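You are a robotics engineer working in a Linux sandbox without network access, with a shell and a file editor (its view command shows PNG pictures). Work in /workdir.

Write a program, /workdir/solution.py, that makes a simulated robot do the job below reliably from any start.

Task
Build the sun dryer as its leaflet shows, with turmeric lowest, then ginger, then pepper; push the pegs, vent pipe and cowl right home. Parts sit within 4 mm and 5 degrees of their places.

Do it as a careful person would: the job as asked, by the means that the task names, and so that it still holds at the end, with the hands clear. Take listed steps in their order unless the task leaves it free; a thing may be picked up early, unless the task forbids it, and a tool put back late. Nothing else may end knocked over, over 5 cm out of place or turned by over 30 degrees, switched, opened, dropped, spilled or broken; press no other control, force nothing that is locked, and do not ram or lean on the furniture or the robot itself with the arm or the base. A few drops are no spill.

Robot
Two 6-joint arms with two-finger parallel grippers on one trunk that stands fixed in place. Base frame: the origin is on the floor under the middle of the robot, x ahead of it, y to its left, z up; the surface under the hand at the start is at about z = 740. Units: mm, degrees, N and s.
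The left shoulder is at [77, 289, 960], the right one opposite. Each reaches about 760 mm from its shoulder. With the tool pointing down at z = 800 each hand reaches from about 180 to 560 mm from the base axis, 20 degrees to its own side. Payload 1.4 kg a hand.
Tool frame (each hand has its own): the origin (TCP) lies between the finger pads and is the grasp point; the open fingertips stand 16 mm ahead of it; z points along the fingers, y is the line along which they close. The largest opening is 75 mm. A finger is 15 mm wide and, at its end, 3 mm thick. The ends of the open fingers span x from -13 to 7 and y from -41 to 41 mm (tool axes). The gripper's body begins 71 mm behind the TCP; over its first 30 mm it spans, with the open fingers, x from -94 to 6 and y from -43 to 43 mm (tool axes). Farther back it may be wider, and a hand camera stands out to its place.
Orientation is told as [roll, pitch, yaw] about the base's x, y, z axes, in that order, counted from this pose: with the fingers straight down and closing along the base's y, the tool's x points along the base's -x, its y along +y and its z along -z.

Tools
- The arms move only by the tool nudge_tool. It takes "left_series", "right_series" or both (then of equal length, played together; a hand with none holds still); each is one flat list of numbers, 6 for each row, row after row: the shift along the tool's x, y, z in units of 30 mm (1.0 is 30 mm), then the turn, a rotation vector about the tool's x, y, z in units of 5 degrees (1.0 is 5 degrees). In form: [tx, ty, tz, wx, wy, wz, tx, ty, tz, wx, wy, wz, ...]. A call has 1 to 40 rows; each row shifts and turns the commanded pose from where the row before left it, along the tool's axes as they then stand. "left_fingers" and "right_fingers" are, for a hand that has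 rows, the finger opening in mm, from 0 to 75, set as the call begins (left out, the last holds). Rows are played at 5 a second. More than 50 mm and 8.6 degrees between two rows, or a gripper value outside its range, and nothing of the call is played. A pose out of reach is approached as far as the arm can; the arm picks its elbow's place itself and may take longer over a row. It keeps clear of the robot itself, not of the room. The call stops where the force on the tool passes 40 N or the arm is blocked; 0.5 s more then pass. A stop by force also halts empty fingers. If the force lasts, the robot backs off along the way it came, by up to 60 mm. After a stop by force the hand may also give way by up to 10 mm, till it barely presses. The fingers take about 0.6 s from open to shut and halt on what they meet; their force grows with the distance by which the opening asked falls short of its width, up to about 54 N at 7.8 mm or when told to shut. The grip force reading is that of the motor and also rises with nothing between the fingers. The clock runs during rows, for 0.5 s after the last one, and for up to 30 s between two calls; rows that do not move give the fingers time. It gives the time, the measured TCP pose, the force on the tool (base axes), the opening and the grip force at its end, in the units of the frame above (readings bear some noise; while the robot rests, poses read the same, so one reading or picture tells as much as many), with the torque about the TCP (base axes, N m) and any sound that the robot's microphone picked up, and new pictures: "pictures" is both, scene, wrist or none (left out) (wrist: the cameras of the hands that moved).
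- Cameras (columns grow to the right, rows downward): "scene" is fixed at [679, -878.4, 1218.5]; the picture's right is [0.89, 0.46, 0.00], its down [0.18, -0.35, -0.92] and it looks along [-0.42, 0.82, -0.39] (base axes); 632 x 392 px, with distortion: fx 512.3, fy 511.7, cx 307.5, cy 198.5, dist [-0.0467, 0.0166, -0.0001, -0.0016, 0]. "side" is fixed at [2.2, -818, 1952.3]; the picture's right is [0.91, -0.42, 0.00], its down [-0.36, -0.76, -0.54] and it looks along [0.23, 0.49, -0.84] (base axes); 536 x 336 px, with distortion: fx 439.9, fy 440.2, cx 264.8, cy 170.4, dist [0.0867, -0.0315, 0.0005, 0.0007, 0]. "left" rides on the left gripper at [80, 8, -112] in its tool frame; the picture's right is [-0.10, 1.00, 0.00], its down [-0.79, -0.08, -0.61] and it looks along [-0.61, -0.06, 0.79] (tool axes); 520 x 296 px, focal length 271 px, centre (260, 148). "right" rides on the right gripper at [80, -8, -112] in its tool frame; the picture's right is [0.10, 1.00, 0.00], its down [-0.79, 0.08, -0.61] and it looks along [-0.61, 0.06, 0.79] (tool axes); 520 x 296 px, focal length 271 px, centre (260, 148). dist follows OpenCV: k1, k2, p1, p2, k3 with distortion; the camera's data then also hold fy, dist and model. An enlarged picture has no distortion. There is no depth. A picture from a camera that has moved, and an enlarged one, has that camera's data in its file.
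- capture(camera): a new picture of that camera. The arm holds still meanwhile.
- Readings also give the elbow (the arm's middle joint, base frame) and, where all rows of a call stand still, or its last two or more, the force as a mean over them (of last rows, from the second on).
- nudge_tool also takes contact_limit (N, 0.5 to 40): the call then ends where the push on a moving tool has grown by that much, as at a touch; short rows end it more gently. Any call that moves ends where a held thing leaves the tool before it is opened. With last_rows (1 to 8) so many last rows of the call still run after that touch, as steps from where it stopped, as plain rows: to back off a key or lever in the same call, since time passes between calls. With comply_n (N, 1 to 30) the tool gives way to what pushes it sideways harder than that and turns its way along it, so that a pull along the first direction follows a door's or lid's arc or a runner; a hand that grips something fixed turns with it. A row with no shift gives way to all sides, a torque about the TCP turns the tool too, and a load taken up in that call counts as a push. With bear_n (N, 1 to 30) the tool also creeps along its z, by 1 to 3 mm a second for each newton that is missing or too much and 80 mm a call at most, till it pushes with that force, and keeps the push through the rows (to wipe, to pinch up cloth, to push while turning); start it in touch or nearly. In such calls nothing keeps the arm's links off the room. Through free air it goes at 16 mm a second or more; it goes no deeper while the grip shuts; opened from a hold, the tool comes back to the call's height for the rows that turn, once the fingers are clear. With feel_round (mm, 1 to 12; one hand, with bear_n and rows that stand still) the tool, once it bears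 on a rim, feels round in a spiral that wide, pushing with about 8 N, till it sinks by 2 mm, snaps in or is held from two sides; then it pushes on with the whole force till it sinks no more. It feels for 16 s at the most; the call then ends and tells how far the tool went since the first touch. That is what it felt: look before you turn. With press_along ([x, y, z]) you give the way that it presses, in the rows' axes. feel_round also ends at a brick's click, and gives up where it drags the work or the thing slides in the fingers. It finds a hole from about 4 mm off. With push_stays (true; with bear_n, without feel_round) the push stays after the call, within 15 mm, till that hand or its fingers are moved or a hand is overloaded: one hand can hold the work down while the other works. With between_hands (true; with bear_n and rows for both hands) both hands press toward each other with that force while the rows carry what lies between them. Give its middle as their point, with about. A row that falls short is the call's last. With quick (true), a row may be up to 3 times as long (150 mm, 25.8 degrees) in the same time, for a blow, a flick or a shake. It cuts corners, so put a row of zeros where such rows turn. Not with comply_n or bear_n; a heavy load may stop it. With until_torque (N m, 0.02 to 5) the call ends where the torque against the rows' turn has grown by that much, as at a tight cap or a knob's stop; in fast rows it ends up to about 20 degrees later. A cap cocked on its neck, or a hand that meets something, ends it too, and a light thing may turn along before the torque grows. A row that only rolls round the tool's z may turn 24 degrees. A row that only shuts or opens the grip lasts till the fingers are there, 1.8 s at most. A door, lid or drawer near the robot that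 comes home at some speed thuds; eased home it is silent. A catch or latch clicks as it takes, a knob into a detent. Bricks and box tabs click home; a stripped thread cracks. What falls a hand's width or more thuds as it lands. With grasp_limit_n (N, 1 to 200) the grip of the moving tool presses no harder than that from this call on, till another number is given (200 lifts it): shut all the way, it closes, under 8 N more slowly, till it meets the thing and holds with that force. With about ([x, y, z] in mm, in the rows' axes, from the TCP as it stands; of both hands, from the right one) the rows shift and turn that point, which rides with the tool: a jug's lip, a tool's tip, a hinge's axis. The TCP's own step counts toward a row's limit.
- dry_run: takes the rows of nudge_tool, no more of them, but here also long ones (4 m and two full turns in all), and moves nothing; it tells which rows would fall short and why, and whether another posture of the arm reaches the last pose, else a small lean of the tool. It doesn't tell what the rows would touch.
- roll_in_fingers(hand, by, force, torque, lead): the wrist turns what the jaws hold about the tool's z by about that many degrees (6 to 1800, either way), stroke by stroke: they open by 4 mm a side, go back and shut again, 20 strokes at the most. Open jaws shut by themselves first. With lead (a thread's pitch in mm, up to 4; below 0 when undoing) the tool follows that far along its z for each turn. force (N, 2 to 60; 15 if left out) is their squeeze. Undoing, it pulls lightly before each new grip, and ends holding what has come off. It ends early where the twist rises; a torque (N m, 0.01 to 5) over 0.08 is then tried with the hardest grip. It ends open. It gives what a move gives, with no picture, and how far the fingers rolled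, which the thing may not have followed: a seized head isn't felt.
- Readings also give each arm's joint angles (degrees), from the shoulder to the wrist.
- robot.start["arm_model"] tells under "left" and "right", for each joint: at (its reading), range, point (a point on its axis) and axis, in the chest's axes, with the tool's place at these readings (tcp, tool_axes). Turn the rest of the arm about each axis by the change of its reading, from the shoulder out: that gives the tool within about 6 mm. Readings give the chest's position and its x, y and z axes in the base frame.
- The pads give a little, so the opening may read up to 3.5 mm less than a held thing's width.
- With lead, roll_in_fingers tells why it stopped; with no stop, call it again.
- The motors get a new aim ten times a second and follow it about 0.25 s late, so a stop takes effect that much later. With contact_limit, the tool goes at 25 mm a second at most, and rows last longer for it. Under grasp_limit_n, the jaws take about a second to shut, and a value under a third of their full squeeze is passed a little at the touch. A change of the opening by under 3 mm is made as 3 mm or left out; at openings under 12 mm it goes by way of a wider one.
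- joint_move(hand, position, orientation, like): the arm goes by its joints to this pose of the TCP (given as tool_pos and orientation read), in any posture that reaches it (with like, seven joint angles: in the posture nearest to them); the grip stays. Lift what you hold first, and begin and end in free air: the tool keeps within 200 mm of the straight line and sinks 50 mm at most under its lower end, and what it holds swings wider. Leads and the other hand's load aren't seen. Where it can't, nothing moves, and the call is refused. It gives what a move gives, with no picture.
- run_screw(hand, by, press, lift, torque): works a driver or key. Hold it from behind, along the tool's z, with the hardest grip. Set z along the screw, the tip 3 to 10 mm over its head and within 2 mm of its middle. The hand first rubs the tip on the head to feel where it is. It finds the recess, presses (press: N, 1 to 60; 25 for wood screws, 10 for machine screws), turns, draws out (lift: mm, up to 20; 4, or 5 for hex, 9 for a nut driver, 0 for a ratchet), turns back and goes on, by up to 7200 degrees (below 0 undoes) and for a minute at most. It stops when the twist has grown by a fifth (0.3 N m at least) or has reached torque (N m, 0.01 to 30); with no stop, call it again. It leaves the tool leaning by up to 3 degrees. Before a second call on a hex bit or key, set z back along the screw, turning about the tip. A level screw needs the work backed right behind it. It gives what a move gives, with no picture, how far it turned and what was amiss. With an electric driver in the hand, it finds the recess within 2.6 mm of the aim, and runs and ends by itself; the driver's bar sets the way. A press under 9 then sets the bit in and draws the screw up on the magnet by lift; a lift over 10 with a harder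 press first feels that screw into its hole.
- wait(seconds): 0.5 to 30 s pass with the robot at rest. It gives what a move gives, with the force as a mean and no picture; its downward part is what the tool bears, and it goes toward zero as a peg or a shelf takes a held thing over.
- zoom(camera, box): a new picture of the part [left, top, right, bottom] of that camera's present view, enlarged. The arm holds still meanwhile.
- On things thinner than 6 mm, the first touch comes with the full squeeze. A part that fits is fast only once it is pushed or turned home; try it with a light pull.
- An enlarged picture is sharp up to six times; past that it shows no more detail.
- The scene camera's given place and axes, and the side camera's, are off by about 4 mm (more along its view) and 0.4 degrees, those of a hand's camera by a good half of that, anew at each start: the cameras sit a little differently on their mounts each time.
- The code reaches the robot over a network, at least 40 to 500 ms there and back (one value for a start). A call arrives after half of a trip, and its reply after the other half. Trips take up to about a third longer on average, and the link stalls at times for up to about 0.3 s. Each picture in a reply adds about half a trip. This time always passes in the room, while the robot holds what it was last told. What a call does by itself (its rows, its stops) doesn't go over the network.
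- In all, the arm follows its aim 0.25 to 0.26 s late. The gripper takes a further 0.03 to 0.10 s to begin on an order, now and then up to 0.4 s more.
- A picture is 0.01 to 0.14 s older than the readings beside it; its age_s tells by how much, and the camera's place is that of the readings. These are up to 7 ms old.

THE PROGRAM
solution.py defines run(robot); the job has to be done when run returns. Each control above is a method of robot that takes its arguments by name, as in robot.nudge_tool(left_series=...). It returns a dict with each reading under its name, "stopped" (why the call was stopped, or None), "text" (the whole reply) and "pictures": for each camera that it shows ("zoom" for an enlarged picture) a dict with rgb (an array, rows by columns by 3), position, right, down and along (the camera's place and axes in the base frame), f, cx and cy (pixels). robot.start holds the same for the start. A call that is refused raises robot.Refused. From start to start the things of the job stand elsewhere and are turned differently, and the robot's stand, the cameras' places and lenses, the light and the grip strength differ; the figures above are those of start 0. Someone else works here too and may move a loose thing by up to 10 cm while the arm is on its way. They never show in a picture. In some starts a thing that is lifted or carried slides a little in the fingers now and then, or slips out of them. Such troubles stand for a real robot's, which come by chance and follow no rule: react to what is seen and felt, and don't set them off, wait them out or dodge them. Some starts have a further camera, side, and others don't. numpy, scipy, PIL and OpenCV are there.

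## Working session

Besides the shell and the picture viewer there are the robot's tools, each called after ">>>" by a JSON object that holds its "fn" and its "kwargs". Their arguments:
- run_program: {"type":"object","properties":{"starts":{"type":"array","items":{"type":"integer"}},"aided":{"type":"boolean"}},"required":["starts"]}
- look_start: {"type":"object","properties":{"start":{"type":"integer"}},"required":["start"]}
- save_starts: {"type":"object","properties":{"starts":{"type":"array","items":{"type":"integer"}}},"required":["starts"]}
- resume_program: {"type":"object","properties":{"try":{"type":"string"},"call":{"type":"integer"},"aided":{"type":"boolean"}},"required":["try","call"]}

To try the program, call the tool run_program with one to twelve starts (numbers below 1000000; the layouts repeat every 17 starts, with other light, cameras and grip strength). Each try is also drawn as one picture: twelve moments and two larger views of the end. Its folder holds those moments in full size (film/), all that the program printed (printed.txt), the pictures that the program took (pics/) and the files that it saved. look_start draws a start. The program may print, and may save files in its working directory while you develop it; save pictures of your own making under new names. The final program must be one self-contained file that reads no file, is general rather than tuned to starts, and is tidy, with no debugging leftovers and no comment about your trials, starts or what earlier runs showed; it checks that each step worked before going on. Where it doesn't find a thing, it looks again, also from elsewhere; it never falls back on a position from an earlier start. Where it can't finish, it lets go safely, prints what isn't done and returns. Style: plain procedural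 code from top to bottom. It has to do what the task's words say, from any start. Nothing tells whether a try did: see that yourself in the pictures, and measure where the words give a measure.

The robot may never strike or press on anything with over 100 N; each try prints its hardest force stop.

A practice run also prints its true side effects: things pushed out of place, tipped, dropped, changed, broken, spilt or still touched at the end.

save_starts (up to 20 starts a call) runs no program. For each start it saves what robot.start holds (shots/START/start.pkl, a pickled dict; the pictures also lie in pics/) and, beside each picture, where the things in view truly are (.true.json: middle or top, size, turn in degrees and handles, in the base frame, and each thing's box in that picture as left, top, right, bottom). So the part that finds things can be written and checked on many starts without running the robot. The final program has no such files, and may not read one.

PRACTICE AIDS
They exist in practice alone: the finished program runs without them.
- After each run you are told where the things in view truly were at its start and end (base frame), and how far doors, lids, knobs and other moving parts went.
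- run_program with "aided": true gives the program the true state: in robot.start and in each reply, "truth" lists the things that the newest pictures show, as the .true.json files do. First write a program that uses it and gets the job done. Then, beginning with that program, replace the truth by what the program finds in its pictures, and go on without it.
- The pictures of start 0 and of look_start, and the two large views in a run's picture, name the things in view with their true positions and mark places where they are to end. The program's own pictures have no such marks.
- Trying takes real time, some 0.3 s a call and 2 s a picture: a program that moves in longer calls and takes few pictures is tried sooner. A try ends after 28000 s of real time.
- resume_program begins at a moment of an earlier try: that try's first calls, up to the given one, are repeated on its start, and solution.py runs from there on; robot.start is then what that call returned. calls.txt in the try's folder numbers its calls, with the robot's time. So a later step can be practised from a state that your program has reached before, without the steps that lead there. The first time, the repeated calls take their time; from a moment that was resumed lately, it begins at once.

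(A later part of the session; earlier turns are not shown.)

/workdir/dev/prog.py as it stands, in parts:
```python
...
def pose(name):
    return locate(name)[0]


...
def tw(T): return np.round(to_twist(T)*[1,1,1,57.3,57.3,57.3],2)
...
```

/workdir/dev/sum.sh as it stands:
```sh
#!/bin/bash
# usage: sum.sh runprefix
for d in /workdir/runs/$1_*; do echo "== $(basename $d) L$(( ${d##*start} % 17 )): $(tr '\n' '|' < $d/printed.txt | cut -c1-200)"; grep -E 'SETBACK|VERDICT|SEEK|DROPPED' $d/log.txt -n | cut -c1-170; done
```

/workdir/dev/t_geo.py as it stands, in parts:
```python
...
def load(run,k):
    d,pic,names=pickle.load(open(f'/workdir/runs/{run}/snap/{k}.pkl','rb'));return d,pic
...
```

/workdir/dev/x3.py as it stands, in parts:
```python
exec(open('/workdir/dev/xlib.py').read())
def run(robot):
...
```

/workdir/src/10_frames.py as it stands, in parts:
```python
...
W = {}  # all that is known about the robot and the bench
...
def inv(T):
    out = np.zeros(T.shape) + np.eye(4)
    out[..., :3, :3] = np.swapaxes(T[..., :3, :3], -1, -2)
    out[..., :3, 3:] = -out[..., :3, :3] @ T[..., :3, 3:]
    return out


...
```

>>> {"fn": "run_program", "kwargs": {"starts": [306,307,308,309,310,311,312,313], "aided": true}}

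```text
start 306: the program ran to its end; ended at 1216 s after 762 calls; force stops 0; side effects: none; picture: runs/053_start306/film.png
truly, at the start (base frame, mm): slate dryer base middle [401.0, -89.0, 760.0], turned -98.0 degrees; dryer side middle [540.0, -285.0, 832.0], turned -101.0 degrees; dryer side middle [530.0, -334.0, 832.0], turned 79.0 degrees; black back panel middle [518.0, -398.0, 814.0], turned -11.0 degrees; turmeric tray middle [212.0, 137.0, 749.0], turned -102.0 degrees; ginger tray middle [360.0, 134.0, 749.0], turned -81.0 degrees; pepper tray middle [348.0, 360.0, 749.0], turned -43.0 degrees; framed front pane middle [509.0, -447.0, 814.0], turned -11.0 degrees; glazed dryer roof middle [281.0, -374.0, 754.0], turned -64.0 degrees; roof peg middle [216.0, -66.0, 747.0], turned 131.0 degrees; roof peg middle [183.0, -1.0, 747.0], turned -157.0 degrees; black vent pipe middle [563.0, 43.0, 754.0], turned -92.0 degrees; vent cowl middle [476.0, 101.0, 754.0], turned -147.0 degrees; red handwheel middle [260.0, 525.0, 748.0], turned -90.0 degrees; press spindle middle [445.0, 545.0, 785.0], turned -90.0 degrees; press beam middle [350.0, 595.0, 750.0], turned -90.0 degrees
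truly, at the end (base frame, mm): slate dryer base middle [401.0, -89.0, 760.0], turned -98.0 degrees; dryer side middle [411.0, -15.0, 840.0], turned -98.0 degrees; dryer side middle [391.0, -164.0, 840.0], turned 83.0 degrees; black back panel middle [459.0, -97.0, 822.0], turned 82.0 degrees; turmeric tray middle [401.0, -89.0, 799.0], turned 82.0 degrees; ginger tray middle [402.0, -89.0, 831.0], turned -97.0 degrees; pepper tray middle [402.0, -88.0, 863.0], turned -98.0 degrees; framed front pane middle [344.0, -82.0, 822.0], turned 83.0 degrees; glazed dryer roof middle [401.0, -89.0, 899.0], turned 83.0 degrees; roof peg middle [390.0, -172.0, 904.0], turned 81.0 degrees; roof peg middle [412.0, -6.0, 904.0], turned -96.0 degrees; black vent pipe middle [401.0, -89.0, 926.0], turned 143.0 degrees; vent cowl middle [401.0, -89.0, 958.0], turned 159.0 degrees; press spindle middle [445.0, 545.0, 785.0], turned -90.0 degrees; red handwheel middle [260.0, 525.0, 748.0], turned -90.0 degrees; brass column middle [445.0, 605.0, 792.0], turned -90.0 degrees
Working on the side 1: the peg 1 was not where it had been seen
Working on the peg 1: no clear way was found
The dryer is built.
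setbacks 2 cpu 75

start 307: the program ran to its end; ended at 1201 s after 751 calls; force stops 0; side effects: none; picture: runs/053_start307/film.png
truly, at the start (base frame, mm): slate dryer base middle [485.0, -80.0, 760.0], turned 69.0 degrees; dryer side middle [609.0, -291.0, 832.0], turned -112.0 degrees; dryer side middle [590.0, -338.0, 832.0], turned 68.0 degrees; black back panel middle [566.0, -398.0, 814.0], turned -22.0 degrees; turmeric tray middle [337.0, 176.0, 749.0], turned 162.0 degrees; ginger tray middle [501.0, 157.0, 749.0], turned -86.0 degrees; pepper tray middle [385.0, 371.0, 749.0], turned 82.0 degrees; framed front pane middle [547.0, -444.0, 814.0], turned -22.0 degrees; glazed dryer roof middle [356.0, -403.0, 754.0], turned -97.0 degrees; roof peg middle [291.0, 32.0, 747.0], turned 11.0 degrees; roof peg middle [318.0, -119.0, 747.0], turned -176.0 degrees; black vent pipe middle [617.0, 193.0, 754.0], turned -61.0 degrees; vent cowl middle [601.0, 283.0, 754.0], turned -101.0 degrees; panel holder middle [579.0, -365.0, 756.0], turned -112.0 degrees; red handwheel middle [360.0, 525.0, 748.0], turned -90.0 degrees
truly, at the end (base frame, mm): slate dryer base middle [485.0, -80.0, 760.0], turned 69.0 degrees; dryer side middle [512.0, -10.0, 840.0], turned -111.0 degrees; dryer side middle [459.0, -150.0, 840.0], turned 69.0 degrees; black back panel middle [540.0, -100.0, 822.0], turned 69.0 degrees; turmeric tray middle [485.0, -80.0, 799.0], turned 70.0 degrees; ginger tray middle [485.0, -81.0, 831.0], turned -111.0 degrees; pepper tray middle [488.0, -81.0, 863.0], turned -111.0 degrees; framed front pane middle [432.0, -59.0, 822.0], turned 70.0 degrees; glazed dryer roof middle [486.0, -81.0, 899.0], turned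 -111.0 degrees; roof peg middle [457.0, -159.0, 904.0], turned 70.0 degrees; roof peg middle [515.0, -2.0, 904.0], turned -111.0 degrees; black vent pipe middle [486.0, -81.0, 926.0], turned 145.0 degrees; vent cowl middle [486.0, -81.0, 958.0], turned -137.0 degrees; red handwheel middle [360.0, 525.0, 748.0], turned -90.0 degrees; press spindle middle [545.0, 545.0, 785.0], turned -90.0 degrees; press beam middle [450.0, 595.0, 750.0], turned -90.0 degrees
The dryer is built.
setbacks 0 cpu 60

start 308: the program ran to its end; ended at 944 s after 679 calls; force stops 0; side effects: none; picture: runs/053_start308/film.png
truly, at the start (base frame, mm): slate dryer base middle [447.0, 26.0, 760.0], turned -93.0 degrees; dryer side middle [508.0, -221.0, 832.0], turned -97.0 degrees; dryer side middle [502.0, -270.0, 832.0], turned 83.0 degrees; black back panel middle [494.0, -335.0, 814.0], turned -7.0 degrees; turmeric tray middle [254.0, 191.0, 749.0], turned -92.0 degrees; ginger tray middle [404.0, 273.0, 749.0], turned -66.0 degrees; pepper tray middle [488.0, 483.0, 749.0], turned 107.0 degrees; framed front pane middle [487.0, -385.0, 814.0], turned -7.0 degrees; glazed dryer roof middle [302.0, -246.0, 754.0], turned -87.0 degrees; roof peg middle [309.0, 57.0, 747.0], turned -73.0 degrees; roof peg middle [313.0, -101.0, 747.0], turned 173.0 degrees; black vent pipe middle [541.0, 249.0, 754.0], turned 5.0 degrees; vent cowl middle [571.0, 352.0, 754.0], turned -89.0 degrees; panel holder middle [498.0, -300.0, 756.0], turned -97.0 degrees; sun dryer leaflet middle [752.0, 165.0, 873.0], turned -94.0 degrees
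truly, at the end (base frame, mm): slate dryer base middle [447.0, 26.0, 760.0], turned -93.0 degrees; dryer side middle [451.0, 101.0, 840.0], turned -93.0 degrees; dryer side middle [444.0, -49.0, 840.0], turned 88.0 degrees; black back panel middle [505.0, 23.0, 822.0], turned 87.0 degrees; turmeric tray middle [448.0, 27.0, 799.0], turned 88.0 degrees; ginger tray middle [448.0, 26.0, 831.0], turned -93.0 degrees; pepper tray middle [448.0, 27.0, 863.0], turned 88.0 degrees; framed front pane middle [389.0, 29.0, 822.0], turned 87.0 degrees; glazed dryer roof middle [448.0, 26.0, 899.0], turned -93.0 degrees; roof peg middle [452.0, 110.0, 904.0], turned -92.0 degrees; roof peg middle [444.0, -57.0, 904.0], turned 87.0 degrees; black vent pipe middle [448.0, 26.0, 926.0], turned -153.0 degrees; vent cowl middle [448.0, 26.0, 958.0], turned -121.0 degrees; red handwheel middle [310.0, 625.0, 748.0], turned -90.0 degrees; press spindle middle [495.0, 645.0, 785.0], turned -90.0 degrees; press beam middle [400.0, 695.0, 750.0], turned -90.0 degrees
The dryer is built.
setbacks 0 cpu 57

start 309: the program ran to its end; ended at 1254 s after 794 calls; force stops 0; side effects: none; picture: runs/053_start309/film.png
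truly, at the start (base frame, mm): slate dryer base middle [453.0, -126.0, 760.0], turned 0.0 degrees; dryer side middle [553.0, -325.0, 832.0], turned -92.0 degrees; dryer side middle [551.0, -375.0, 832.0], turned 88.0 degrees; black back panel middle [549.0, -440.0, 814.0], turned -2.0 degrees; turmeric tray middle [259.0, 39.0, 749.0], turned -89.0 degrees; ginger tray middle [429.0, 110.0, 749.0], turned -89.0 degrees; pepper tray middle [384.0, 272.0, 749.0], turned 12.0 degrees; framed front pane middle [547.0, -490.0, 814.0], turned -2.0 degrees; glazed dryer roof middle [320.0, -436.0, 754.0], turned -95.0 degrees; roof peg middle [278.0, -70.0, 747.0], turned -161.0 degrees; roof peg middle [304.0, -257.0, 747.0], turned 142.0 degrees; black vent pipe middle [528.0, 105.0, 754.0], turned 70.0 degrees; vent cowl middle [589.0, 261.0, 754.0], turned -1.0 degrees; panel holder middle [550.0, -405.0, 756.0], turned -92.0 degrees; sun dryer leaflet middle [694.0, -19.0, 873.0], turned -93.0 degrees; red handwheel middle [310.0, 475.0, 748.0], turned -90.0 degrees
truly, at the end (base frame, mm): slate dryer base middle [453.0, -126.0, 760.0], turned 0.0 degrees; dryer side middle [528.0, -126.0, 840.0], turned 180.0 degrees; dryer side middle [378.0, -126.0, 840.0], turned 0.0 degrees; black back panel middle [453.0, -184.0, 822.0], turned 0.0 degrees; turmeric tray middle [453.0, -125.0, 799.0], turned 0.0 degrees; ginger tray middle [453.0, -127.0, 831.0], turned 180.0 degrees; pepper tray middle [453.0, -126.0, 863.0], turned 0.0 degrees; framed front pane middle [454.0, -68.0, 822.0], turned 0.0 degrees; glazed dryer roof middle [453.0, -126.0, 899.0], turned 0.0 degrees; roof peg middle [370.0, -127.0, 904.0], turned 0.0 degrees; roof peg middle [536.0, -126.0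, 904.0], turned -179.0 degrees; black vent pipe middle [453.0, -126.0, 926.0], turned 90.0 degrees; vent cowl middle [453.0, -126.0, 958.0], turned -46.0 degrees; red handwheel middle [310.0, 475.0, 748.0], turned -90.0 degrees; wing nut middle [315.0, 565.0, 749.0], turned -120.0 degrees; press spindle middle [495.0, 495.0, 785.0], turned -90.0 degrees
Working on the pepper: the pipe was not where it had been seen
The dryer is built.
setbacks 1 cpu 65

start 310: the program ran to its end; ended at 2031 s after 1124 calls; force stops 0; side effects: none; picture: runs/053_start310/film.png
truly, at the start (base frame, mm): slate dryer base middle [424.0, -133.0, 760.0], turned -97.0 degrees; dryer side middle [495.0, -321.0, 832.0], turned -87.0 degrees; dryer side middle [497.0, -371.0, 832.0], turned 93.0 degrees; black back panel middle [500.0, -436.0, 814.0], turned 3.0 degrees; turmeric tray middle [223.0, 107.0, 749.0], turned 101.0 degrees; ginger tray middle [367.0, 94.0, 749.0], turned -89.0 degrees; pepper tray middle [349.0, 278.0, 749.0], turned -163.0 degrees; framed front pane middle [503.0, -486.0, 814.0], turned 3.0 degrees; glazed dryer roof middle [309.0, -409.0, 754.0], turned -90.0 degrees; roof peg middle [267.0, -177.0, 747.0], turned -29.0 degrees; roof peg middle [221.0, -254.0, 747.0], turned 23.0 degrees; black vent pipe middle [531.0, 45.0, 754.0], turned -74.0 degrees; vent cowl middle [501.0, 218.0, 754.0], turned 146.0 degrees; panel holder middle [498.0, -401.0, 756.0], turned -87.0 degrees; sun dryer leaflet middle [682.0, -36.0, 873.0], turned -91.0 degrees
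truly, at the end (base frame, mm): slate dryer base middle [424.0, -131.0, 760.0], turned -97.0 degrees; dryer side middle [434.0, -57.0, 840.0], turned -97.0 degrees; dryer side middle [415.0, -206.0, 840.0], turned 83.0 degrees; black back panel middle [482.0, -138.0, 822.0], turned 83.0 degrees; turmeric tray middle [425.0, -132.0, 799.0], turned 82.0 degrees; ginger tray middle [425.0, -131.0, 831.0], turned -97.0 degrees; pepper tray middle [425.0, -131.0, 863.0], turned 83.0 degrees; framed front pane middle [367.0, -123.0, 822.0], turned 83.0 degrees; glazed dryer roof middle [424.0, -131.0, 899.0], turned -97.0 degrees; roof peg middle [435.0, -48.0, 904.0], turned -96.0 degrees; roof peg middle [414.0, -214.0, 904.0], turned 82.0 degrees; black vent pipe middle [424.0, -131.0, 926.0], turned 143.0 degrees; vent cowl middle [424.0, -131.0, 958.0], turned 139.0 degrees; press spindle middle [445.0, 495.0, 785.0], turned -90.0 degrees; brass column middle [445.0, 555.0, 792.0], turned -90.0 degrees; red handwheel middle [260.0, 475.0, 748.0], turned -90.0 degrees
Working on the side 1: something holds the arm up
Working on the side 2: the holder was not where it had been seen
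Working on the back: the back was not where it had been seen
Working on the turmeric: the turmeric was not where it had been seen
Working on the pepper: the pepper slipped out of the fingers
Working on the pane: something holds the arm up
The dryer is built.
setbacks 6 cpu 111

start 311: the program ran to its end; ended at 1244 s after 717 calls; force stops 0; side effects: none; picture: runs/053_start311/film.png
truly, at the start (base frame, mm): slate dryer base middle [448.0, -73.0, 760.0], turned 178.0 degrees; dryer side middle [448.0, -252.0, 832.0], turned -88.0 degrees; dryer side middle [449.0, -302.0, 832.0], turned 92.0 degrees; black back panel middle [452.0, -367.0, 814.0], turned 2.0 degrees; turmeric tray middle [239.0, 173.0, 749.0], turned 54.0 degrees; ginger tray middle [409.0, 201.0, 749.0], turned -90.0 degrees; pepper tray middle [289.0, 365.0, 749.0], turned 175.0 degrees; framed front pane middle [453.0, -417.0, 814.0], turned 2.0 degrees; glazed dryer roof middle [273.0, -296.0, 754.0], turned -89.0 degrees; roof peg middle [257.0, 4.0, 747.0], turned 84.0 degrees; roof peg middle [274.0, -94.0, 747.0], turned -90.0 degrees; black vent pipe middle [539.0, 102.0, 754.0], turned -69.0 degrees; vent cowl middle [524.0, 237.0, 754.0], turned -167.0 degrees; panel holder middle [450.0, -332.0, 756.0], turned -88.0 degrees; sun dryer leaflet middle [705.0, 95.0, 873.0], turned -94.0 degrees
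truly, at the end (base frame, mm): slate dryer base middle [448.0, -73.0, 760.0], turned 178.0 degrees; dryer side middle [523.0, -76.0, 840.0], turned 178.0 degrees; dryer side middle [373.0, -70.0, 840.0], turned -2.0 degrees; black back panel middle [446.0, -130.0, 822.0], turned -2.0 degrees; turmeric tray middle [448.0, -72.0, 799.0], turned 178.0 degrees; ginger tray middle [448.0, -72.0, 831.0], turned -2.0 degrees; pepper tray middle [448.0, -72.0, 863.0], turned 178.0 degrees; framed front pane middle [450.0, -15.0, 822.0], turned -2.0 degrees; glazed dryer roof middle [448.0, -73.0, 899.0], turned -3.0 degrees; roof peg middle [365.0, -69.0, 904.0], turned -1.0 degrees; roof peg middle [531.0, -76.0, 904.0], turned 177.0 degrees; black vent pipe middle [448.0, -73.0, 926.0], turned 73.0 degrees; vent cowl middle [448.0, -73.0, 958.0], turned 176.0 degrees; press spindle middle [445.0, 595.0, 785.0], turned -90.0 degrees; red handwheel middle [260.0, 575.0, 748.0], turned -90.0 degrees; brass column middle [445.0, 655.0, 792.0], turned -90.0 degrees
The dryer is built.
setbacks 0 cpu 64

start 312: the program ran to its end; ended at 1035 s after 810 calls; force stops 0; side effects: none; picture: runs/053_start312/film.png
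truly, at the start (base frame, mm): slate dryer base middle [467.0, -128.0, 760.0], turned -34.0 degrees; dryer side middle [559.0, -345.0, 832.0], turned -84.0 degrees; dryer side middle [565.0, -395.0, 832.0], turned 96.0 degrees; black back panel middle [572.0, -460.0, 814.0], turned 6.0 degrees; turmeric tray middle [293.0, 117.0, 749.0], turned -77.0 degrees; ginger tray middle [475.0, 120.0, 749.0], turned -102.0 degrees; pepper tray middle [427.0, 342.0, 749.0], turned 91.0 degrees; framed front pane middle [577.0, -509.0, 814.0], turned 6.0 degrees; glazed dryer roof middle [310.0, -409.0, 754.0], turned -99.0 degrees; roof peg middle [233.0, -72.0, 747.0], turned 174.0 degrees; roof peg middle [275.0, -223.0, 747.0], turned -150.0 degrees; black vent pipe middle [584.0, 166.0, 754.0], turned 33.0 degrees; vent cowl middle [577.0, 301.0, 754.0], turned -60.0 degrees; panel holder middle [568.0, -425.0, 756.0], turned -84.0 degrees; red handwheel middle [310.0, 475.0, 748.0], turned -90.0 degrees; press spindle middle [495.0, 495.0, 785.0], turned -90.0 degrees
truly, at the end (base frame, mm): slate dryer base middle [467.0, -128.0, 760.0], turned -34.0 degrees; dryer side middle [529.0, -170.0, 840.0], turned 146.0 degrees; dryer side middle [405.0, -86.0, 840.0], turned -34.0 degrees; black back panel middle [434.0, -175.0, 822.0], turned -34.0 degrees; turmeric tray middle [468.0, -128.0, 799.0], turned -34.0 degrees; ginger tray middle [467.0, -128.0, 831.0], turned -34.0 degrees; pepper tray middle [466.0, -128.0, 863.0], turned -34.0 degrees; framed front pane middle [499.0, -80.0, 822.0], turned -34.0 degrees; glazed dryer roof middle [466.0, -128.0, 899.0], turned -34.0 degrees; roof peg middle [536.0, -175.0, 904.0], turned 146.0 degrees; roof peg middle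 [397.0, -81.0, 904.0], turned -34.0 degrees; black vent pipe middle [466.0, -128.0, 926.0], turned -93.0 degrees; vent cowl middle [466.0, -128.0, 958.0], turned -94.0 degrees; red handwheel middle [310.0, 475.0, 748.0], turned -90.0 degrees; press spindle middle [495.0, 495.0, 785.0], turned -90.0 degrees; press beam middle [400.0, 545.0, 750.0], turned -90.0 degrees
The dryer is built.
setbacks 0 cpu 59

start 313: the program ran to its end; ended at 1157 s after 756 calls; force stops 0; side effects: none; picture: runs/053_start313/film.png
truly, at the start (base frame, mm): slate dryer base middle [474.0, -126.0, 760.0], turned 167.0 degrees; dryer side middle [511.0, -311.0, 832.0], turned -72.0 degrees; dryer side middle [526.0, -359.0, 832.0], turned 108.0 degrees; black back panel middle [545.0, -421.0, 814.0], turned 18.0 degrees; turmeric tray middle [284.0, 105.0, 749.0], turned -85.0 degrees; ginger tray middle [419.0, 106.0, 749.0], turned -81.0 degrees; pepper tray middle [397.0, 346.0, 749.0], turned 38.0 degrees; framed front pane middle [560.0, -469.0, 814.0], turned 18.0 degrees; glazed dryer roof middle [293.0, -420.0, 754.0], turned -94.0 degrees; roof peg middle [294.0, -54.0, 747.0], turned -147.0 degrees; roof peg middle [234.0, -209.0, 747.0], turned -96.0 degrees; black vent pipe middle [567.0, 45.0, 754.0], turned 13.0 degrees; vent cowl middle [538.0, 123.0, 754.0], turned -55.0 degrees; panel holder middle [535.0, -387.0, 756.0], turned -72.0 degrees; red handwheel middle [310.0, 475.0, 748.0], turned -90.0 degrees
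truly, at the end (base frame, mm): slate dryer base middle [474.0, -126.0, 760.0], turned 167.0 degrees; dryer side middle [548.0, -142.0, 840.0], turned 167.0 degrees; dryer side middle [402.0, -109.0, 840.0], turned -13.0 degrees; black back panel middle [462.0, -182.0, 822.0], turned -13.0 degrees; turmeric tray middle [474.0, -125.0, 799.0], turned -13.0 degrees; ginger tray middle [474.0, -126.0, 831.0], turned -13.0 degrees; pepper tray middle [474.0, -124.0, 863.0], turned -13.0 degrees; framed front pane middle [488.0, -69.0, 822.0], turned -13.0 degrees; glazed dryer roof middle [475.0, -125.0, 899.0], turned -13.0 degrees; roof peg middle [394.0, -107.0, 904.0], turned -13.0 degrees; roof peg middle [556.0, -144.0, 904.0], turned 168.0 degrees; black vent pipe middle [475.0, -125.0, 926.0], turned -88.0 degrees; vent cowl middle [475.0, -125.0, 958.0], turned -83.0 degrees; red handwheel middle [310.0, 475.0, 748.0], turned -90.0 degrees; press spindle middle [495.0, 495.0, 785.0], turned -90.0 degrees; brass column middle [495.0, 555.0, 792.0], turned -90.0 degrees
The dryer is built.
setbacks 0 cpu 62
```

```bash
cd /workdir && dev/sum.sh 053; grep -h OFFS runs/053_start307/log.txt runs/053_start313/log.txt | cut -c1-500
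```

```text
== 053_start306 L0: Working on the side 1: the peg 1 was not where it had been seen|Working on the peg 1: no clear way was found|The dryer is built.|setbacks 2 cpu 75|
325:SETBACK side 1 the peg 1 was not where it had been seen 
513:  SEEK peg 1 [([274.0, 0.0, 747.0], 94.0, 0, [740.0, 754.0]), ([183.0, -1.0, 747.0], -157.0, 0, [740.0, 754.0])]
1961:SETBACK peg 1 no clear way was found 
3025:VERDICT side 1:0.3 side 2:0.7 back:0.8 turmeric:0.2 ginger:1.3 pepper:1.8 pane:1.0 roof:0.6 peg 1:1.3 peg 2:1.8 pipe:0.7 cowl:0.8
== 053_start307 L1: The dryer is built.|setbacks 0 cpu 60|
2973:VERDICT side 1:0.7 side 2:0.7 back:1.0 turmeric:0.1 ginger:1.1 pepper:3.4 pane:1.5 roof:1.7 peg 1:2.5 peg 2:1.5 pipe:1.7 cowl:1.8
== 053_start308 L2: The dryer is built.|setbacks 0 cpu 57|
2687:VERDICT side 1:0.8 side 2:0.2 back:0.7 turmeric:1.3 ginger:0.9 pepper:1.2 pane:0.5 roof:0.9 peg 1:2.1 peg 2:1.1 pipe:0.9 cowl:0.9
== 053_start309 L3: Working on the pepper: the pipe was not where it had been seen|The dryer is built.|setbacks 1 cpu 65|
1452:SETBACK pepper the pipe was not where it had been seen 
1635:  SEEK pipe [([528.0, 105.0, 754.0], 70.0, 90, [740.0, 769.0])]
3090:VERDICT side 1:0.4 side 2:0.2 back:0.3 turmeric:1.2 ginger:0.8 pepper:0.3 pane:0.9 roof:0.5 peg 1:1.1 peg 2:0.8 pipe:0.5 cowl:0.7
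== 053_start310 L4: Working on the side 1: something holds the arm up|Working on the side 2: the holder was not where it had been seen|Working on the back: the back was not where it had been seen|Working on the turmeric:
352:SETBACK side 1 something holds the arm up 
540:  SEEK peg 1 [([267.0, -177.0, 747.0], -29.0, 0, [740.0, 754.0]), ([266.0, -69.0, 747.0], -63.0, 0, [740.0, 754.0])]
1156:SETBACK side 2 the holder was not where it had been seen 
1573:SETBACK back the back was not where it had been seen 
1707:  SEEK back [([494.0, -402.0, 814.0], 0.0, 6, [752.0, 876.0])]
2003:SETBACK turmeric the turmeric was not where it had been seen 
2168:  SEEK turmeric [([211.0, 185.0, 749.0], 99.0, 0, [740.0, 758.0])]
2840:SETBACK pepper the pepper slipped out of the fingers 
3016:  SEEK pepper [([345.0, 268.0, 749.0], -162.0, 0, [740.0, 758.0])]
3310:SETBACK pane something holds the arm up 
4736:VERDICT side 1:1.4 side 2:0.8 back:0.8 turmeric:1.6 ginger:1.4 pepper:1.5 pane:1.3 roof:0.7 peg 1:1.7 peg 2:2.0 pipe:0.8 cowl:0.9
== 053_start311 L5: The dryer is built.|setbacks 0 cpu 64|
2971:VERDICT side 1:0.3 side 2:0.1 back:0.8 turmeric:0.9 ginger:0.8 pepper:0.7 pane:0.3 roof:0.3 peg 1:0.9 peg 2:0.8 pipe:0.4 cowl:0.5
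== 053_start312 L6: The dryer is built.|setbacks 0 cpu 59|
2964:VERDICT side 1:0.3 side 2:0.3 back:1.1 turmeric:1.1 ginger:0.2 pepper:0.7 pane:0.5 roof:0.7 peg 1:1.8 peg 2:1.4 pipe:0.6 cowl:0.6
== 053_start313 L7: The dryer is built.|setbacks 0 cpu 62|
3025:VERDICT side 1:1.2 side 2:1.3 back:1.2 turmeric:0.9 ginger:0.3 pepper:1.7 pane:1.2 roof:1.4 peg 1:2.1 peg 2:0.6 pipe:1.5 cowl:1.5
OFFS {'side 1': [0.0, -0.7, -0.0], 'side 2': [0.4, -0.6, 0.0], 'back': [0.7, -0.7, -0.1], 'turmeric': [0.0, -0.1, -0.0], 'ginger': [-0.9, -0.5, -0.0], 'pepper': [0.1, -3.4, -0.0], 'pane': [0.9, -1.1, 0.1], 'roof': [-0.6, -1.5, -0.0], 'peg 1': [-1.5, -2.0, -0.0], 'peg 2': [1.3, -0.8, -0.0], 'pipe': [-0.6, -1.6, -0.0], 'cowl': [-0.6, -1.6, 0.2]}
OFFS {'side 1': [0.9, 0.8, -0.2], 'side 2': [1.3, 0.3, 0.2], 'back': [1.0, 0.6, -0.1], 'turmeric': [-0.1, 0.9, 0.0], 'ginger': [0.2, -0.2, -0.0], 'pepper': [-0.2, 1.7, 0.0], 'pane': [1.1, 0.5, 0.1], 'roof': [1.1, 0.9, -0.0], 'peg 2': [0.5, 0.3, 0.2], 'peg 1': [2.0, 0.5, -0.2], 'pipe': [1.2, 0.9, -0.0], 'cowl': [1.3, 0.8, 0.2]}
```

```bash
cd /workdir && L=runs/053_start307/log.txt; a=$(grep -n "checkpoint hover pepper" $L | head -1 | cut -d: -f1); b=$(grep -n "PLAN pane" $L | head -1| cut -d: -f1); sed -n "$((a-3)),${b}p" $L | grep -v "snap \| zoom \| capture " | cut -c1-190 | grep -v "fit .* \(base\|side\|back\|turmeric\|ginger\)"
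```

```text
  grip pepper [0.93 0.93] slid [-0.36 -0.15 -0.21  0.15 -0.03 -0.01]
  doubt 0.62 helper False
    truth pepper in base [  0.59 130.32 126.44] est [  0.31 130.57 126.6 ] yaw -111.00 est -110.80 tilt 0 [857.0, 875.0] [141.0, 98.0, 18.0]
== checkpoint hover pepper call 389 cpu 38 wall 1286
  miss 0.99
  miss 2.23
  [390] 627s nudge_tool left n2 7.7mm pos[325.9, -17.9, 884.1] F[-3.1, 1.7, -1.5] gap6.0 g54.0 
  miss 0.81
  [391] 628s nudge_tool left n1 0.8mm pos[326.6, -17.2, 884.3] F[-2.7, 2.6, -0.8] gap6.0 g55.0 
  miss 0.38
  [392] 629s nudge_tool left n1 3.9mm pos[330.0, -18.5, 884.2] F[-3.8, 1.5, -1.6] gap6.0 g54.0 contact_limit=16
  at [-112.61   42.63    2.67] lag 0.02 [ 0.34 -0.02  0.08 -0.18 -0.11 -0.14]
  [393] 630s nudge_tool left n1 3.8mm pos[332.9, -21.1, 885.1] F[-3.1, 3.4, -1.2] gap6.0 g53.6 contact_limit=16
  at [-109.24   41.36    2.68] lag -0.03 [-1.3   0.04 -0.01  0.32  0.17 -0.15]
  [394] 631s nudge_tool left n1 4.8mm pos[338.5, -21.2, 885.5] F[-4.5, 2.1, -1.1] gap6.0 g53.8 contact_limit=16
  at [-105.87   40.09    2.69] lag -1.64 [ 0.04  1.64 -1.21 -0.26 -0.04  0.37]
  [395] 632s nudge_tool left n1 1.1mm pos[340.8, -22.1, 884.2] F[-5.2, 3.7, -0.6] gap6.0 g54.2 contact_limit=16
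  at [-102.51   38.81    2.7 ] lag -0.52 [ 0.64  0.52 -0.1   0.17 -0.16 -0.41]
  [396] 634s nudge_tool left n1 3.8mm pos[343.6, -23.5, 885.4] F[-3.3, 2.6, -0.7] gap6.0 g53.7 contact_limit=16
  at [-99.14  37.54   2.71] lag -0.01 [-0.25  0.01 -0.94  0.09  0.04 -0.06]
  [397] 635s nudge_tool left n4 14.1mm pos[355.6, -28.9, 883.3] F[-2.7, 1.9, -0.5] gap6.0 g53.9 contact_limit=16
  at [-86.05  32.58   2.75] lag 0.97 [ 0.27 -0.97  1.52 -0.05 -0.09  0.17]
  [398] 638s nudge_tool left n12 48.2mm pos[401.9, -44.8, 884.9] F[-4.6, 3.3, -1.0] gap6.0 g53.9 contact_limit=16
  at [-42.09  15.94   2.88] lag -0.70 [ 0.6   0.7  -0.21 -0.1   0.01  0.14]
  [399] 642s nudge_tool left n12 44.6mm pos[443.1, -61.4, 886.1] F[-5.5, 3.5, -1.7] gap6.0 g54.0 contact_limit=16
  at [-0.01  0.01  3.  ] lag 0.28 [-0.77 -0.28 -0.32  0.03  0.15 -0.4 ]
  [400] 643s nudge_tool left n1 2.0mm pos[444.1, -61.0, 883.8] F[-2.5, 0.2, -2.2] gap6.0 g54.6 contact_limit=16
  at [0.  0.  0.8] lag 0.56 [-0.09  0.53 -0.6  -0.07 -0.16 -0.24]
      fit scene f2745 pepper m0.86 n173 w4.8 d0.3mm 0.2deg
      fit left f373 pepper m0.84 n80 w0.9 d0.4mm 0.2deg
  grip pepper [0.86 0.84] slid [-0.37 -0.14 -0.4   0.1   0.1   0.17]
  doubt 0.62 helper False
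  miss 0.73
  held misfit 1.37 0.12
  [403] 645s nudge_tool left n3 0.0mm pos[444.0, -61.5, 883.5] F[4.1, -3.19, 0.22] gap15.0 g0.1 left_fingers=14.6
  [404] 647s nudge_tool left n3 16.4mm pos[443.7, -62.9, 901.9] F[2.8, -1.5, 0.4] gap15.0 g0.1 
  [405] 649s nudge_tool left n5 36.1mm pos[409.7, -48.9, 900.6] F[5.4, -2.9, 0.1] gap15.0 g0.0 
  [406] 650s nudge_tool left n5 35.3mm pos[374.5, -38.7, 899.7] F[4.7, -3.3, 0.6] gap15.0 g0.1 
      fit left f371 pepper m0.92 n205 w2.7 d1.1mm 0.3deg
      fit scene f2745 pepper m0.88 n164 w0.9 d0.5mm 0.1deg
  result pepper [0.92 0.88] (np.float64(0.7022703861488454), np.float64(0.17816735303573467))
    truth pepper in base [  0.26  -1.49 122.99] est [  0.3   -1.3  123.25] yaw -111.00 est -110.80 tilt 0 [854.0, 872.0] [141.0, 98.0, 18.0]
  home? pepper 1.36 0.18
PLAN pane right 23.84 base [ 12.8   -0.   127.     0.   120.01  -0.  ]
```

```bash
cd /workdir && L=runs/053_start310/log.txt; sed -n "325,352p" $L | grep -v "snap \| zoom \| capture \|  fit " | cut -c1-200; echo ....; sed -n "3280,3310p" $L | grep -v "snap \| zoom \| capture \|  fit " | cut -c1-200
```

```text
  grip peg 1 [0.97 0.85] slid [-0.37  0.04  0.4   0.35  0.74  0.36]
  doubt 0.40 helper False
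    truth peg 1 in base [ 42.49 164.64  50.22] est [ 42.94 164.59  49.63] yaw -63.00 est -63.40 tilt 1 [782.0, 797.0] [47.0, 14.0, 14.0]
== checkpoint hover peg 1 call 64 cpu 24 wall 311
  miss 1.96
  [65] 154s nudge_tool right n1 2.4mm pos[260.3, -54.6, 807.9] F[-1.7, -0.9, 0.7] gap12.8 g53.2 
  miss 1.16
  miss 8.42
  [66] 156s nudge_tool right n5 29.2mm pos[258.5, -54.9, 779.3] F[0.0, -0.4, 2.0] gap13.2 g0.0 
  miss 0.97
  [67] 156s nudge_tool right n1 4.1mm pos[258.9, -55.4, 779.4] F[-0.2, 0.4, 0.5] gap0.0 g39.5  STOPPED stopped in row 1 (right hand): the held thing left the tool; the commanded pose is now the measur
SETBACK side 1 something holds the arm up 
....
  place pane [0.81 0.38] (np.float64(6.0802121959965625), np.float64(0.579614313011317))
    truth pane in base [-309.85 -110.12   73.67] est [-310.92 -110.79   71.76] yaw 0.00 est 0.40 tilt 6 [752.0, 876.0] [156.0, 6.0, 124.0]
  [763] 1427s nudge_tool right n13 62.8mm pos[512.6, -452.7, 894.0] F[-3.2, 1.1, 0.9] gap15.2 g0.1 
  leg right 2.22 [-25.46  18.74 122.66 -18.2   66.34 -14.42]
  miss 0.68
  place pane [0.48 0.8 ] (np.float64(0.2690373432726641), np.float64(0.3695433647513798))
  miss 0.40
  [766] 1430s nudge_tool right n4 20.1mm pos[519.6, -455.3, 885.9] F[0.0, 0.2, 4.6] gap15.2 g0.1 contact_limit=14
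  miss 13.59
  [767] 1432s nudge_tool right n3 15.4mm pos[518.5, -456.2, 884.8] F[1.1, 1.8, 6.6] gap15.2 g0.4 
  miss 12.31
SETBACK pane something holds the arm up 
```

```bash
cd /workdir && L=runs/053_start307/log.txt; a=$(grep -n "checkpoint hover pane" $L | head -1 | cut -d: -f1); b=$(grep -n "PLAN peg" $L | tail -2| head -1| cut -d: -f1); sed -n "$((a-3)),${b}p" $L | grep -v "snap \| zoom \| capture " | cut -c1-170 | grep -v "fit .* \(base\|side\|back\|turmeric\|ginger\|cowl\|pipe\|peg\|holder\|leaflet\|shelf\)" | head -70; cat > dev/t_track.py <<'E'
import sys,glob,pickle,re
sys.path.insert(0,'/workdir/dev');from prog import *
d=sys.argv[1];name=sys.argv[2];last=None
for f in sorted(glob.glob(d+'/snap/*.pkl'),key=lambda f:int(re.sub(r'\D','',f.split('/')[-1]))):
    w,p,n=pickle.load(open(f,'rb'));W.update(w)
    if name in W['seated']:
        t=tw(inv(pose('base')@W['homes'][name])@pose(name))
        if last is None or np.abs(t-last).max()>0.3: print(f.split('/')[-1],W['held'],t);last=t
E
python3 dev/t_track.py runs/053_start307 pepper
```

```text
  grip pane [0.77 0.81] slid [-0.78  0.19  0.34  0.13  0.09 -0.15]
  doubt 0.70 helper False
    truth pane in base [ -0.58  56.89 217.18] est [  0.43  57.47 217.33] yaw 70.00 est 69.10 tilt 0 [894.0, 1019.0] [156.0, 6.0, 124.0]
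== checkpoint hover pane call 440 cpu 41 wall 1440
  miss 0.49
  miss 1.95
  [441] 706s nudge_tool right n2 7.7mm pos[443.2, -47.3, 1012.1] F[-1.1, 0.6, -0.2] gap4.8 g53.7 
  miss 1.13
  [442] 707s nudge_tool right n1 2.5mm pos[442.2, -47.5, 1010.9] F[-1.2, -0.1, -0.6] gap4.8 g54.3 
  miss 1.39
  [443] 708s nudge_tool right n1 1.4mm pos[443.7, -48.3, 1011.4] F[-2.8, -0.3, -1.2] gap4.8 g54.3 
  miss 0.95
  [444] 709s nudge_tool right n1 3.1mm pos[442.7, -46.8, 1007.3] F[1.6, 0.6, 0.7] gap4.8 g53.8 contact_limit=16
  at [ -0.5    0.29 125.5 ] lag -0.96 [ 0.91 -1.07  0.33  0.34  0.11  0.16]
  [445] 710s nudge_tool right n1 4.9mm pos[441.7, -46.3, 1004.5] F[0.1, 0.0, 1.2] gap4.8 g54.3 contact_limit=16
  at [ -0.49   0.28 122.  ] lag -0.30 [ 0.29  0.02  0.1  -0.1   0.23 -0.06]
  [446] 711s nudge_tool right n1 3.2mm pos[441.5, -46.0, 1000.6] F[2.9, 1.2, 0.4] gap4.8 g53.9 contact_limit=16
  at [ -0.47   0.27 118.5 ] lag -0.68 [ 0.51  0.33  0.47 -0.01  0.02 -0.05]
  [447] 712s nudge_tool right n1 4.6mm pos[442.7, -47.6, 998.6] F[0.3, 1.0, 1.0] gap4.8 g54.5 contact_limit=16
  at [ -0.46   0.26 115.  ] lag 0.81 [-0.86  0.38 -0.12 -0.18  0.03 -0.03]
  [448] 715s nudge_tool right n9 37.0mm pos[443.4, -48.2, 961.0] F[0.3, -0.5, 0.6] gap4.8 g54.4 contact_limit=16
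  at [-0.32  0.18 80.  ] lag -1.78 [ 1.43 -0.77  1.07 -0.51  0.17  0.46]
  [449] 718s nudge_tool right n10 39.0mm pos[441.8, -47.2, 923.3] F[-0.6, -0.1, 1.1] gap4.8 g54.2 contact_limit=16
  at [-0.16  0.09 40.  ] lag 0.65 [-0.22 -0.68 -0.93  0.07 -0.08  0.06]
  [450] 721s nudge_tool right n11 40.8mm pos[442.0, -46.6, 882.2] F[-1.3, -1.8, 5.4] gap4.8 g53.8 contact_limit=16
  at [0. 0. 0.] lag -0.36 [ 0.32 -0.73  0.15  0.18  0.01  0.01]
  [451] 722s nudge_tool right n1 1.7mm pos[441.6, -45.1, 882.0] F[-2.0, -1.7, 6.7] gap4.8 g54.0 contact_limit=12
      fit scene f2098 pepper m0.85 n128 w0.8 d0.2mm 0.2deg
      fit scene f2098 pane m0.94 n317 w3.5 d2.1mm 0.7deg
  grip pane [0.94] slid [-0.94  0.22 -0.09 -0.17  0.38  0.4 ]
  doubt 0.78 helper False
  held misfit 0.93 0.23
  [454] 725s nudge_tool right n3 0.0mm pos[442.3, -45.0, 881.4] F[-2.42, -1.32, 1.18] gap13.8 g0.1 right_fingers=14.0
  [455] 726s nudge_tool right n3 19.2mm pos[441.7, -46.0, 899.1] F[0.2, 0.5, -2.5] gap13.8 g0.1 
  [456] 728s nudge_tool right n4 24.8mm pos[443.5, -45.0, 923.1] F[-0.7, 0.6, -0.5] gap13.8 g0.1 
      fit right f271 pepper m0.94 n114 w0.8 d1.2mm 0.2deg
      fit scene f2098 pepper m0.87 n182 w0.6 d0.7mm 0.1deg
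      fit right f271 pane m0.97 n66 w3.8 d0.3mm 0.3deg
      fit scene f2098 pane m0.96 n386 w1.4 d0.3mm 0.3deg
  result pane [0.97 0.96] (np.float64(0.6863140531544238), np.float64(0.23561337220498585))
    truth pane in base [ 0.84 56.86 82.1 ] est [ 0.8  57.46 82.28] yaw 69.00 est 69.30 tilt 0 [760.0, 884.0] [156.0, 6.0, 124.0]
  home? pane 1.01 0.23
PLAN roof right 13.37 base [ -2.99   2.99  33.06  59.84 144.48 -13.27]
== checkpoint roof call 458 cpu 42 wall 1502
  [459] 733s nudge_tool right n13 97.8mm pos[436.3, -130.8, 968.4] F[-1.1, 0.2, -1.3] gap52.0 g0.1 right_fingers=52.0
  leg right 2.63 [  5.72   7.92 119.76   6.63  29.92 -37.24]
  [460] 737s nudge_tool right n16 295.8mm pos[384.5, -392.9, 877.7] F[0.4, 0.7, 0.6] gap52.0 g0.0 right_fingers=52.0
  leg right 2.36 [-21.35  10.05 117.74  38.6   65.77 -65.98]
  [461] 740s nudge_tool right n13 75.2mm pos[331.5, -419.6, 830.5] F[0.4, 0.0, 2.2] gap52.0 g0.0 right_fingers=52.0
  leg right 3.15 [-29.1   10.9  128.23  32.38  66.93 -68.25]
  lead [-1.28 -2.45  1.5   0.29 -0.54  0.28]
  [462] 741s nudge_tool right n2 3.1mm pos[328.7, -419.7, 831.0] F[1.2, 0.0, -1.2] gap52.0 g0.1 
      fit scene f460 pane m0.91 n91 w0.1 d0.2mm 0.0deg
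      fit scene f460 pepper m0.89 n57 w0.1 d0.0mm 0.0deg
      fit right f362 roof m0.96 n370 w0.9 d0.6mm 0.1deg
      fit scene f2738 roof m0.91 n453 w0.7 d0.2mm 0.1deg
  place roof [0.96 0.91] (np.float64(0.2670057211579018), np.float64(0.0852229181575512))
    truth roof in base [-347.75    6.14   13.99] est [-348.36    7.92   13.57] yaw -97.00 est 83.10 tilt 0 [740.0, 768.0] [230.0, 160.0, 28.0]
  [467] 746s nudge_tool right n11 53.5mm pos[353.6, -400.9, 789.1] F[-1.1, -0.3, 0.7] gap52.0 g0.0 
  leg right 1.64 [-23.88  19.27 129.25  21.32  67.8  -62.85]
  miss 2.23
  [468] 748s nudge_tool right n1 2.8mm pos[354.3, -404.1, 788.7] F[-0.7, 0.9, 0.4] gap52.0 g0.0 
  miss 0.57
      fit right f271 roof m0.97 n367 w1.1 d0.3mm 0.0deg
      fit scene f2738 roof m0.93 n421 w0.7 d0.1mm 0.1deg
  place roof [0.97 0.93] (np.float64(0.09417809854735731), np.float64(0.0410419442642199))
  miss 0.32
  [471] 750s nudge_tool right n4 19.1mm pos[355.5, -403.5, 770.1] F[-1.3, -1.1, 1.3] gap52.0 g0.1 contact_limit=14
  miss 1.25
  [472] 751s nudge_tool right n1 2.9mm pos[355.0, -401.8, 771.8] F[-1.7, 0.1, 0.3] gap52.0 g0.1 
408b.pkl {'left': None, 'right': None} [-0.27  1.28  1.36 -0.03 -0.11 -0.02]
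414b.pkl {'left': None, 'right': None} [-0.26  1.27  0.23 -0.17  0.04 -0.02]
458b.pkl {'left': None, 'right': None} [-0.24  1.82  0.07 -0.21  0.02 -0.3 ]
470.pkl {'left': None, 'right': None} [-0.54  1.89  0.28 -0.18  0.01 -0.34]
504b.pkl {'left': None, 'right': None} [-0.35  2.34  0.08 -0.17  0.02 -0.52]
640b.pkl {'left': None, 'right': None} [-0.68  2.65  0.42 -0.43  0.07 -0.4 ]
742b.pkl {'left': None, 'right': None} [-0.64  2.25  0.45 -0.29  0.03 -0.54]
```

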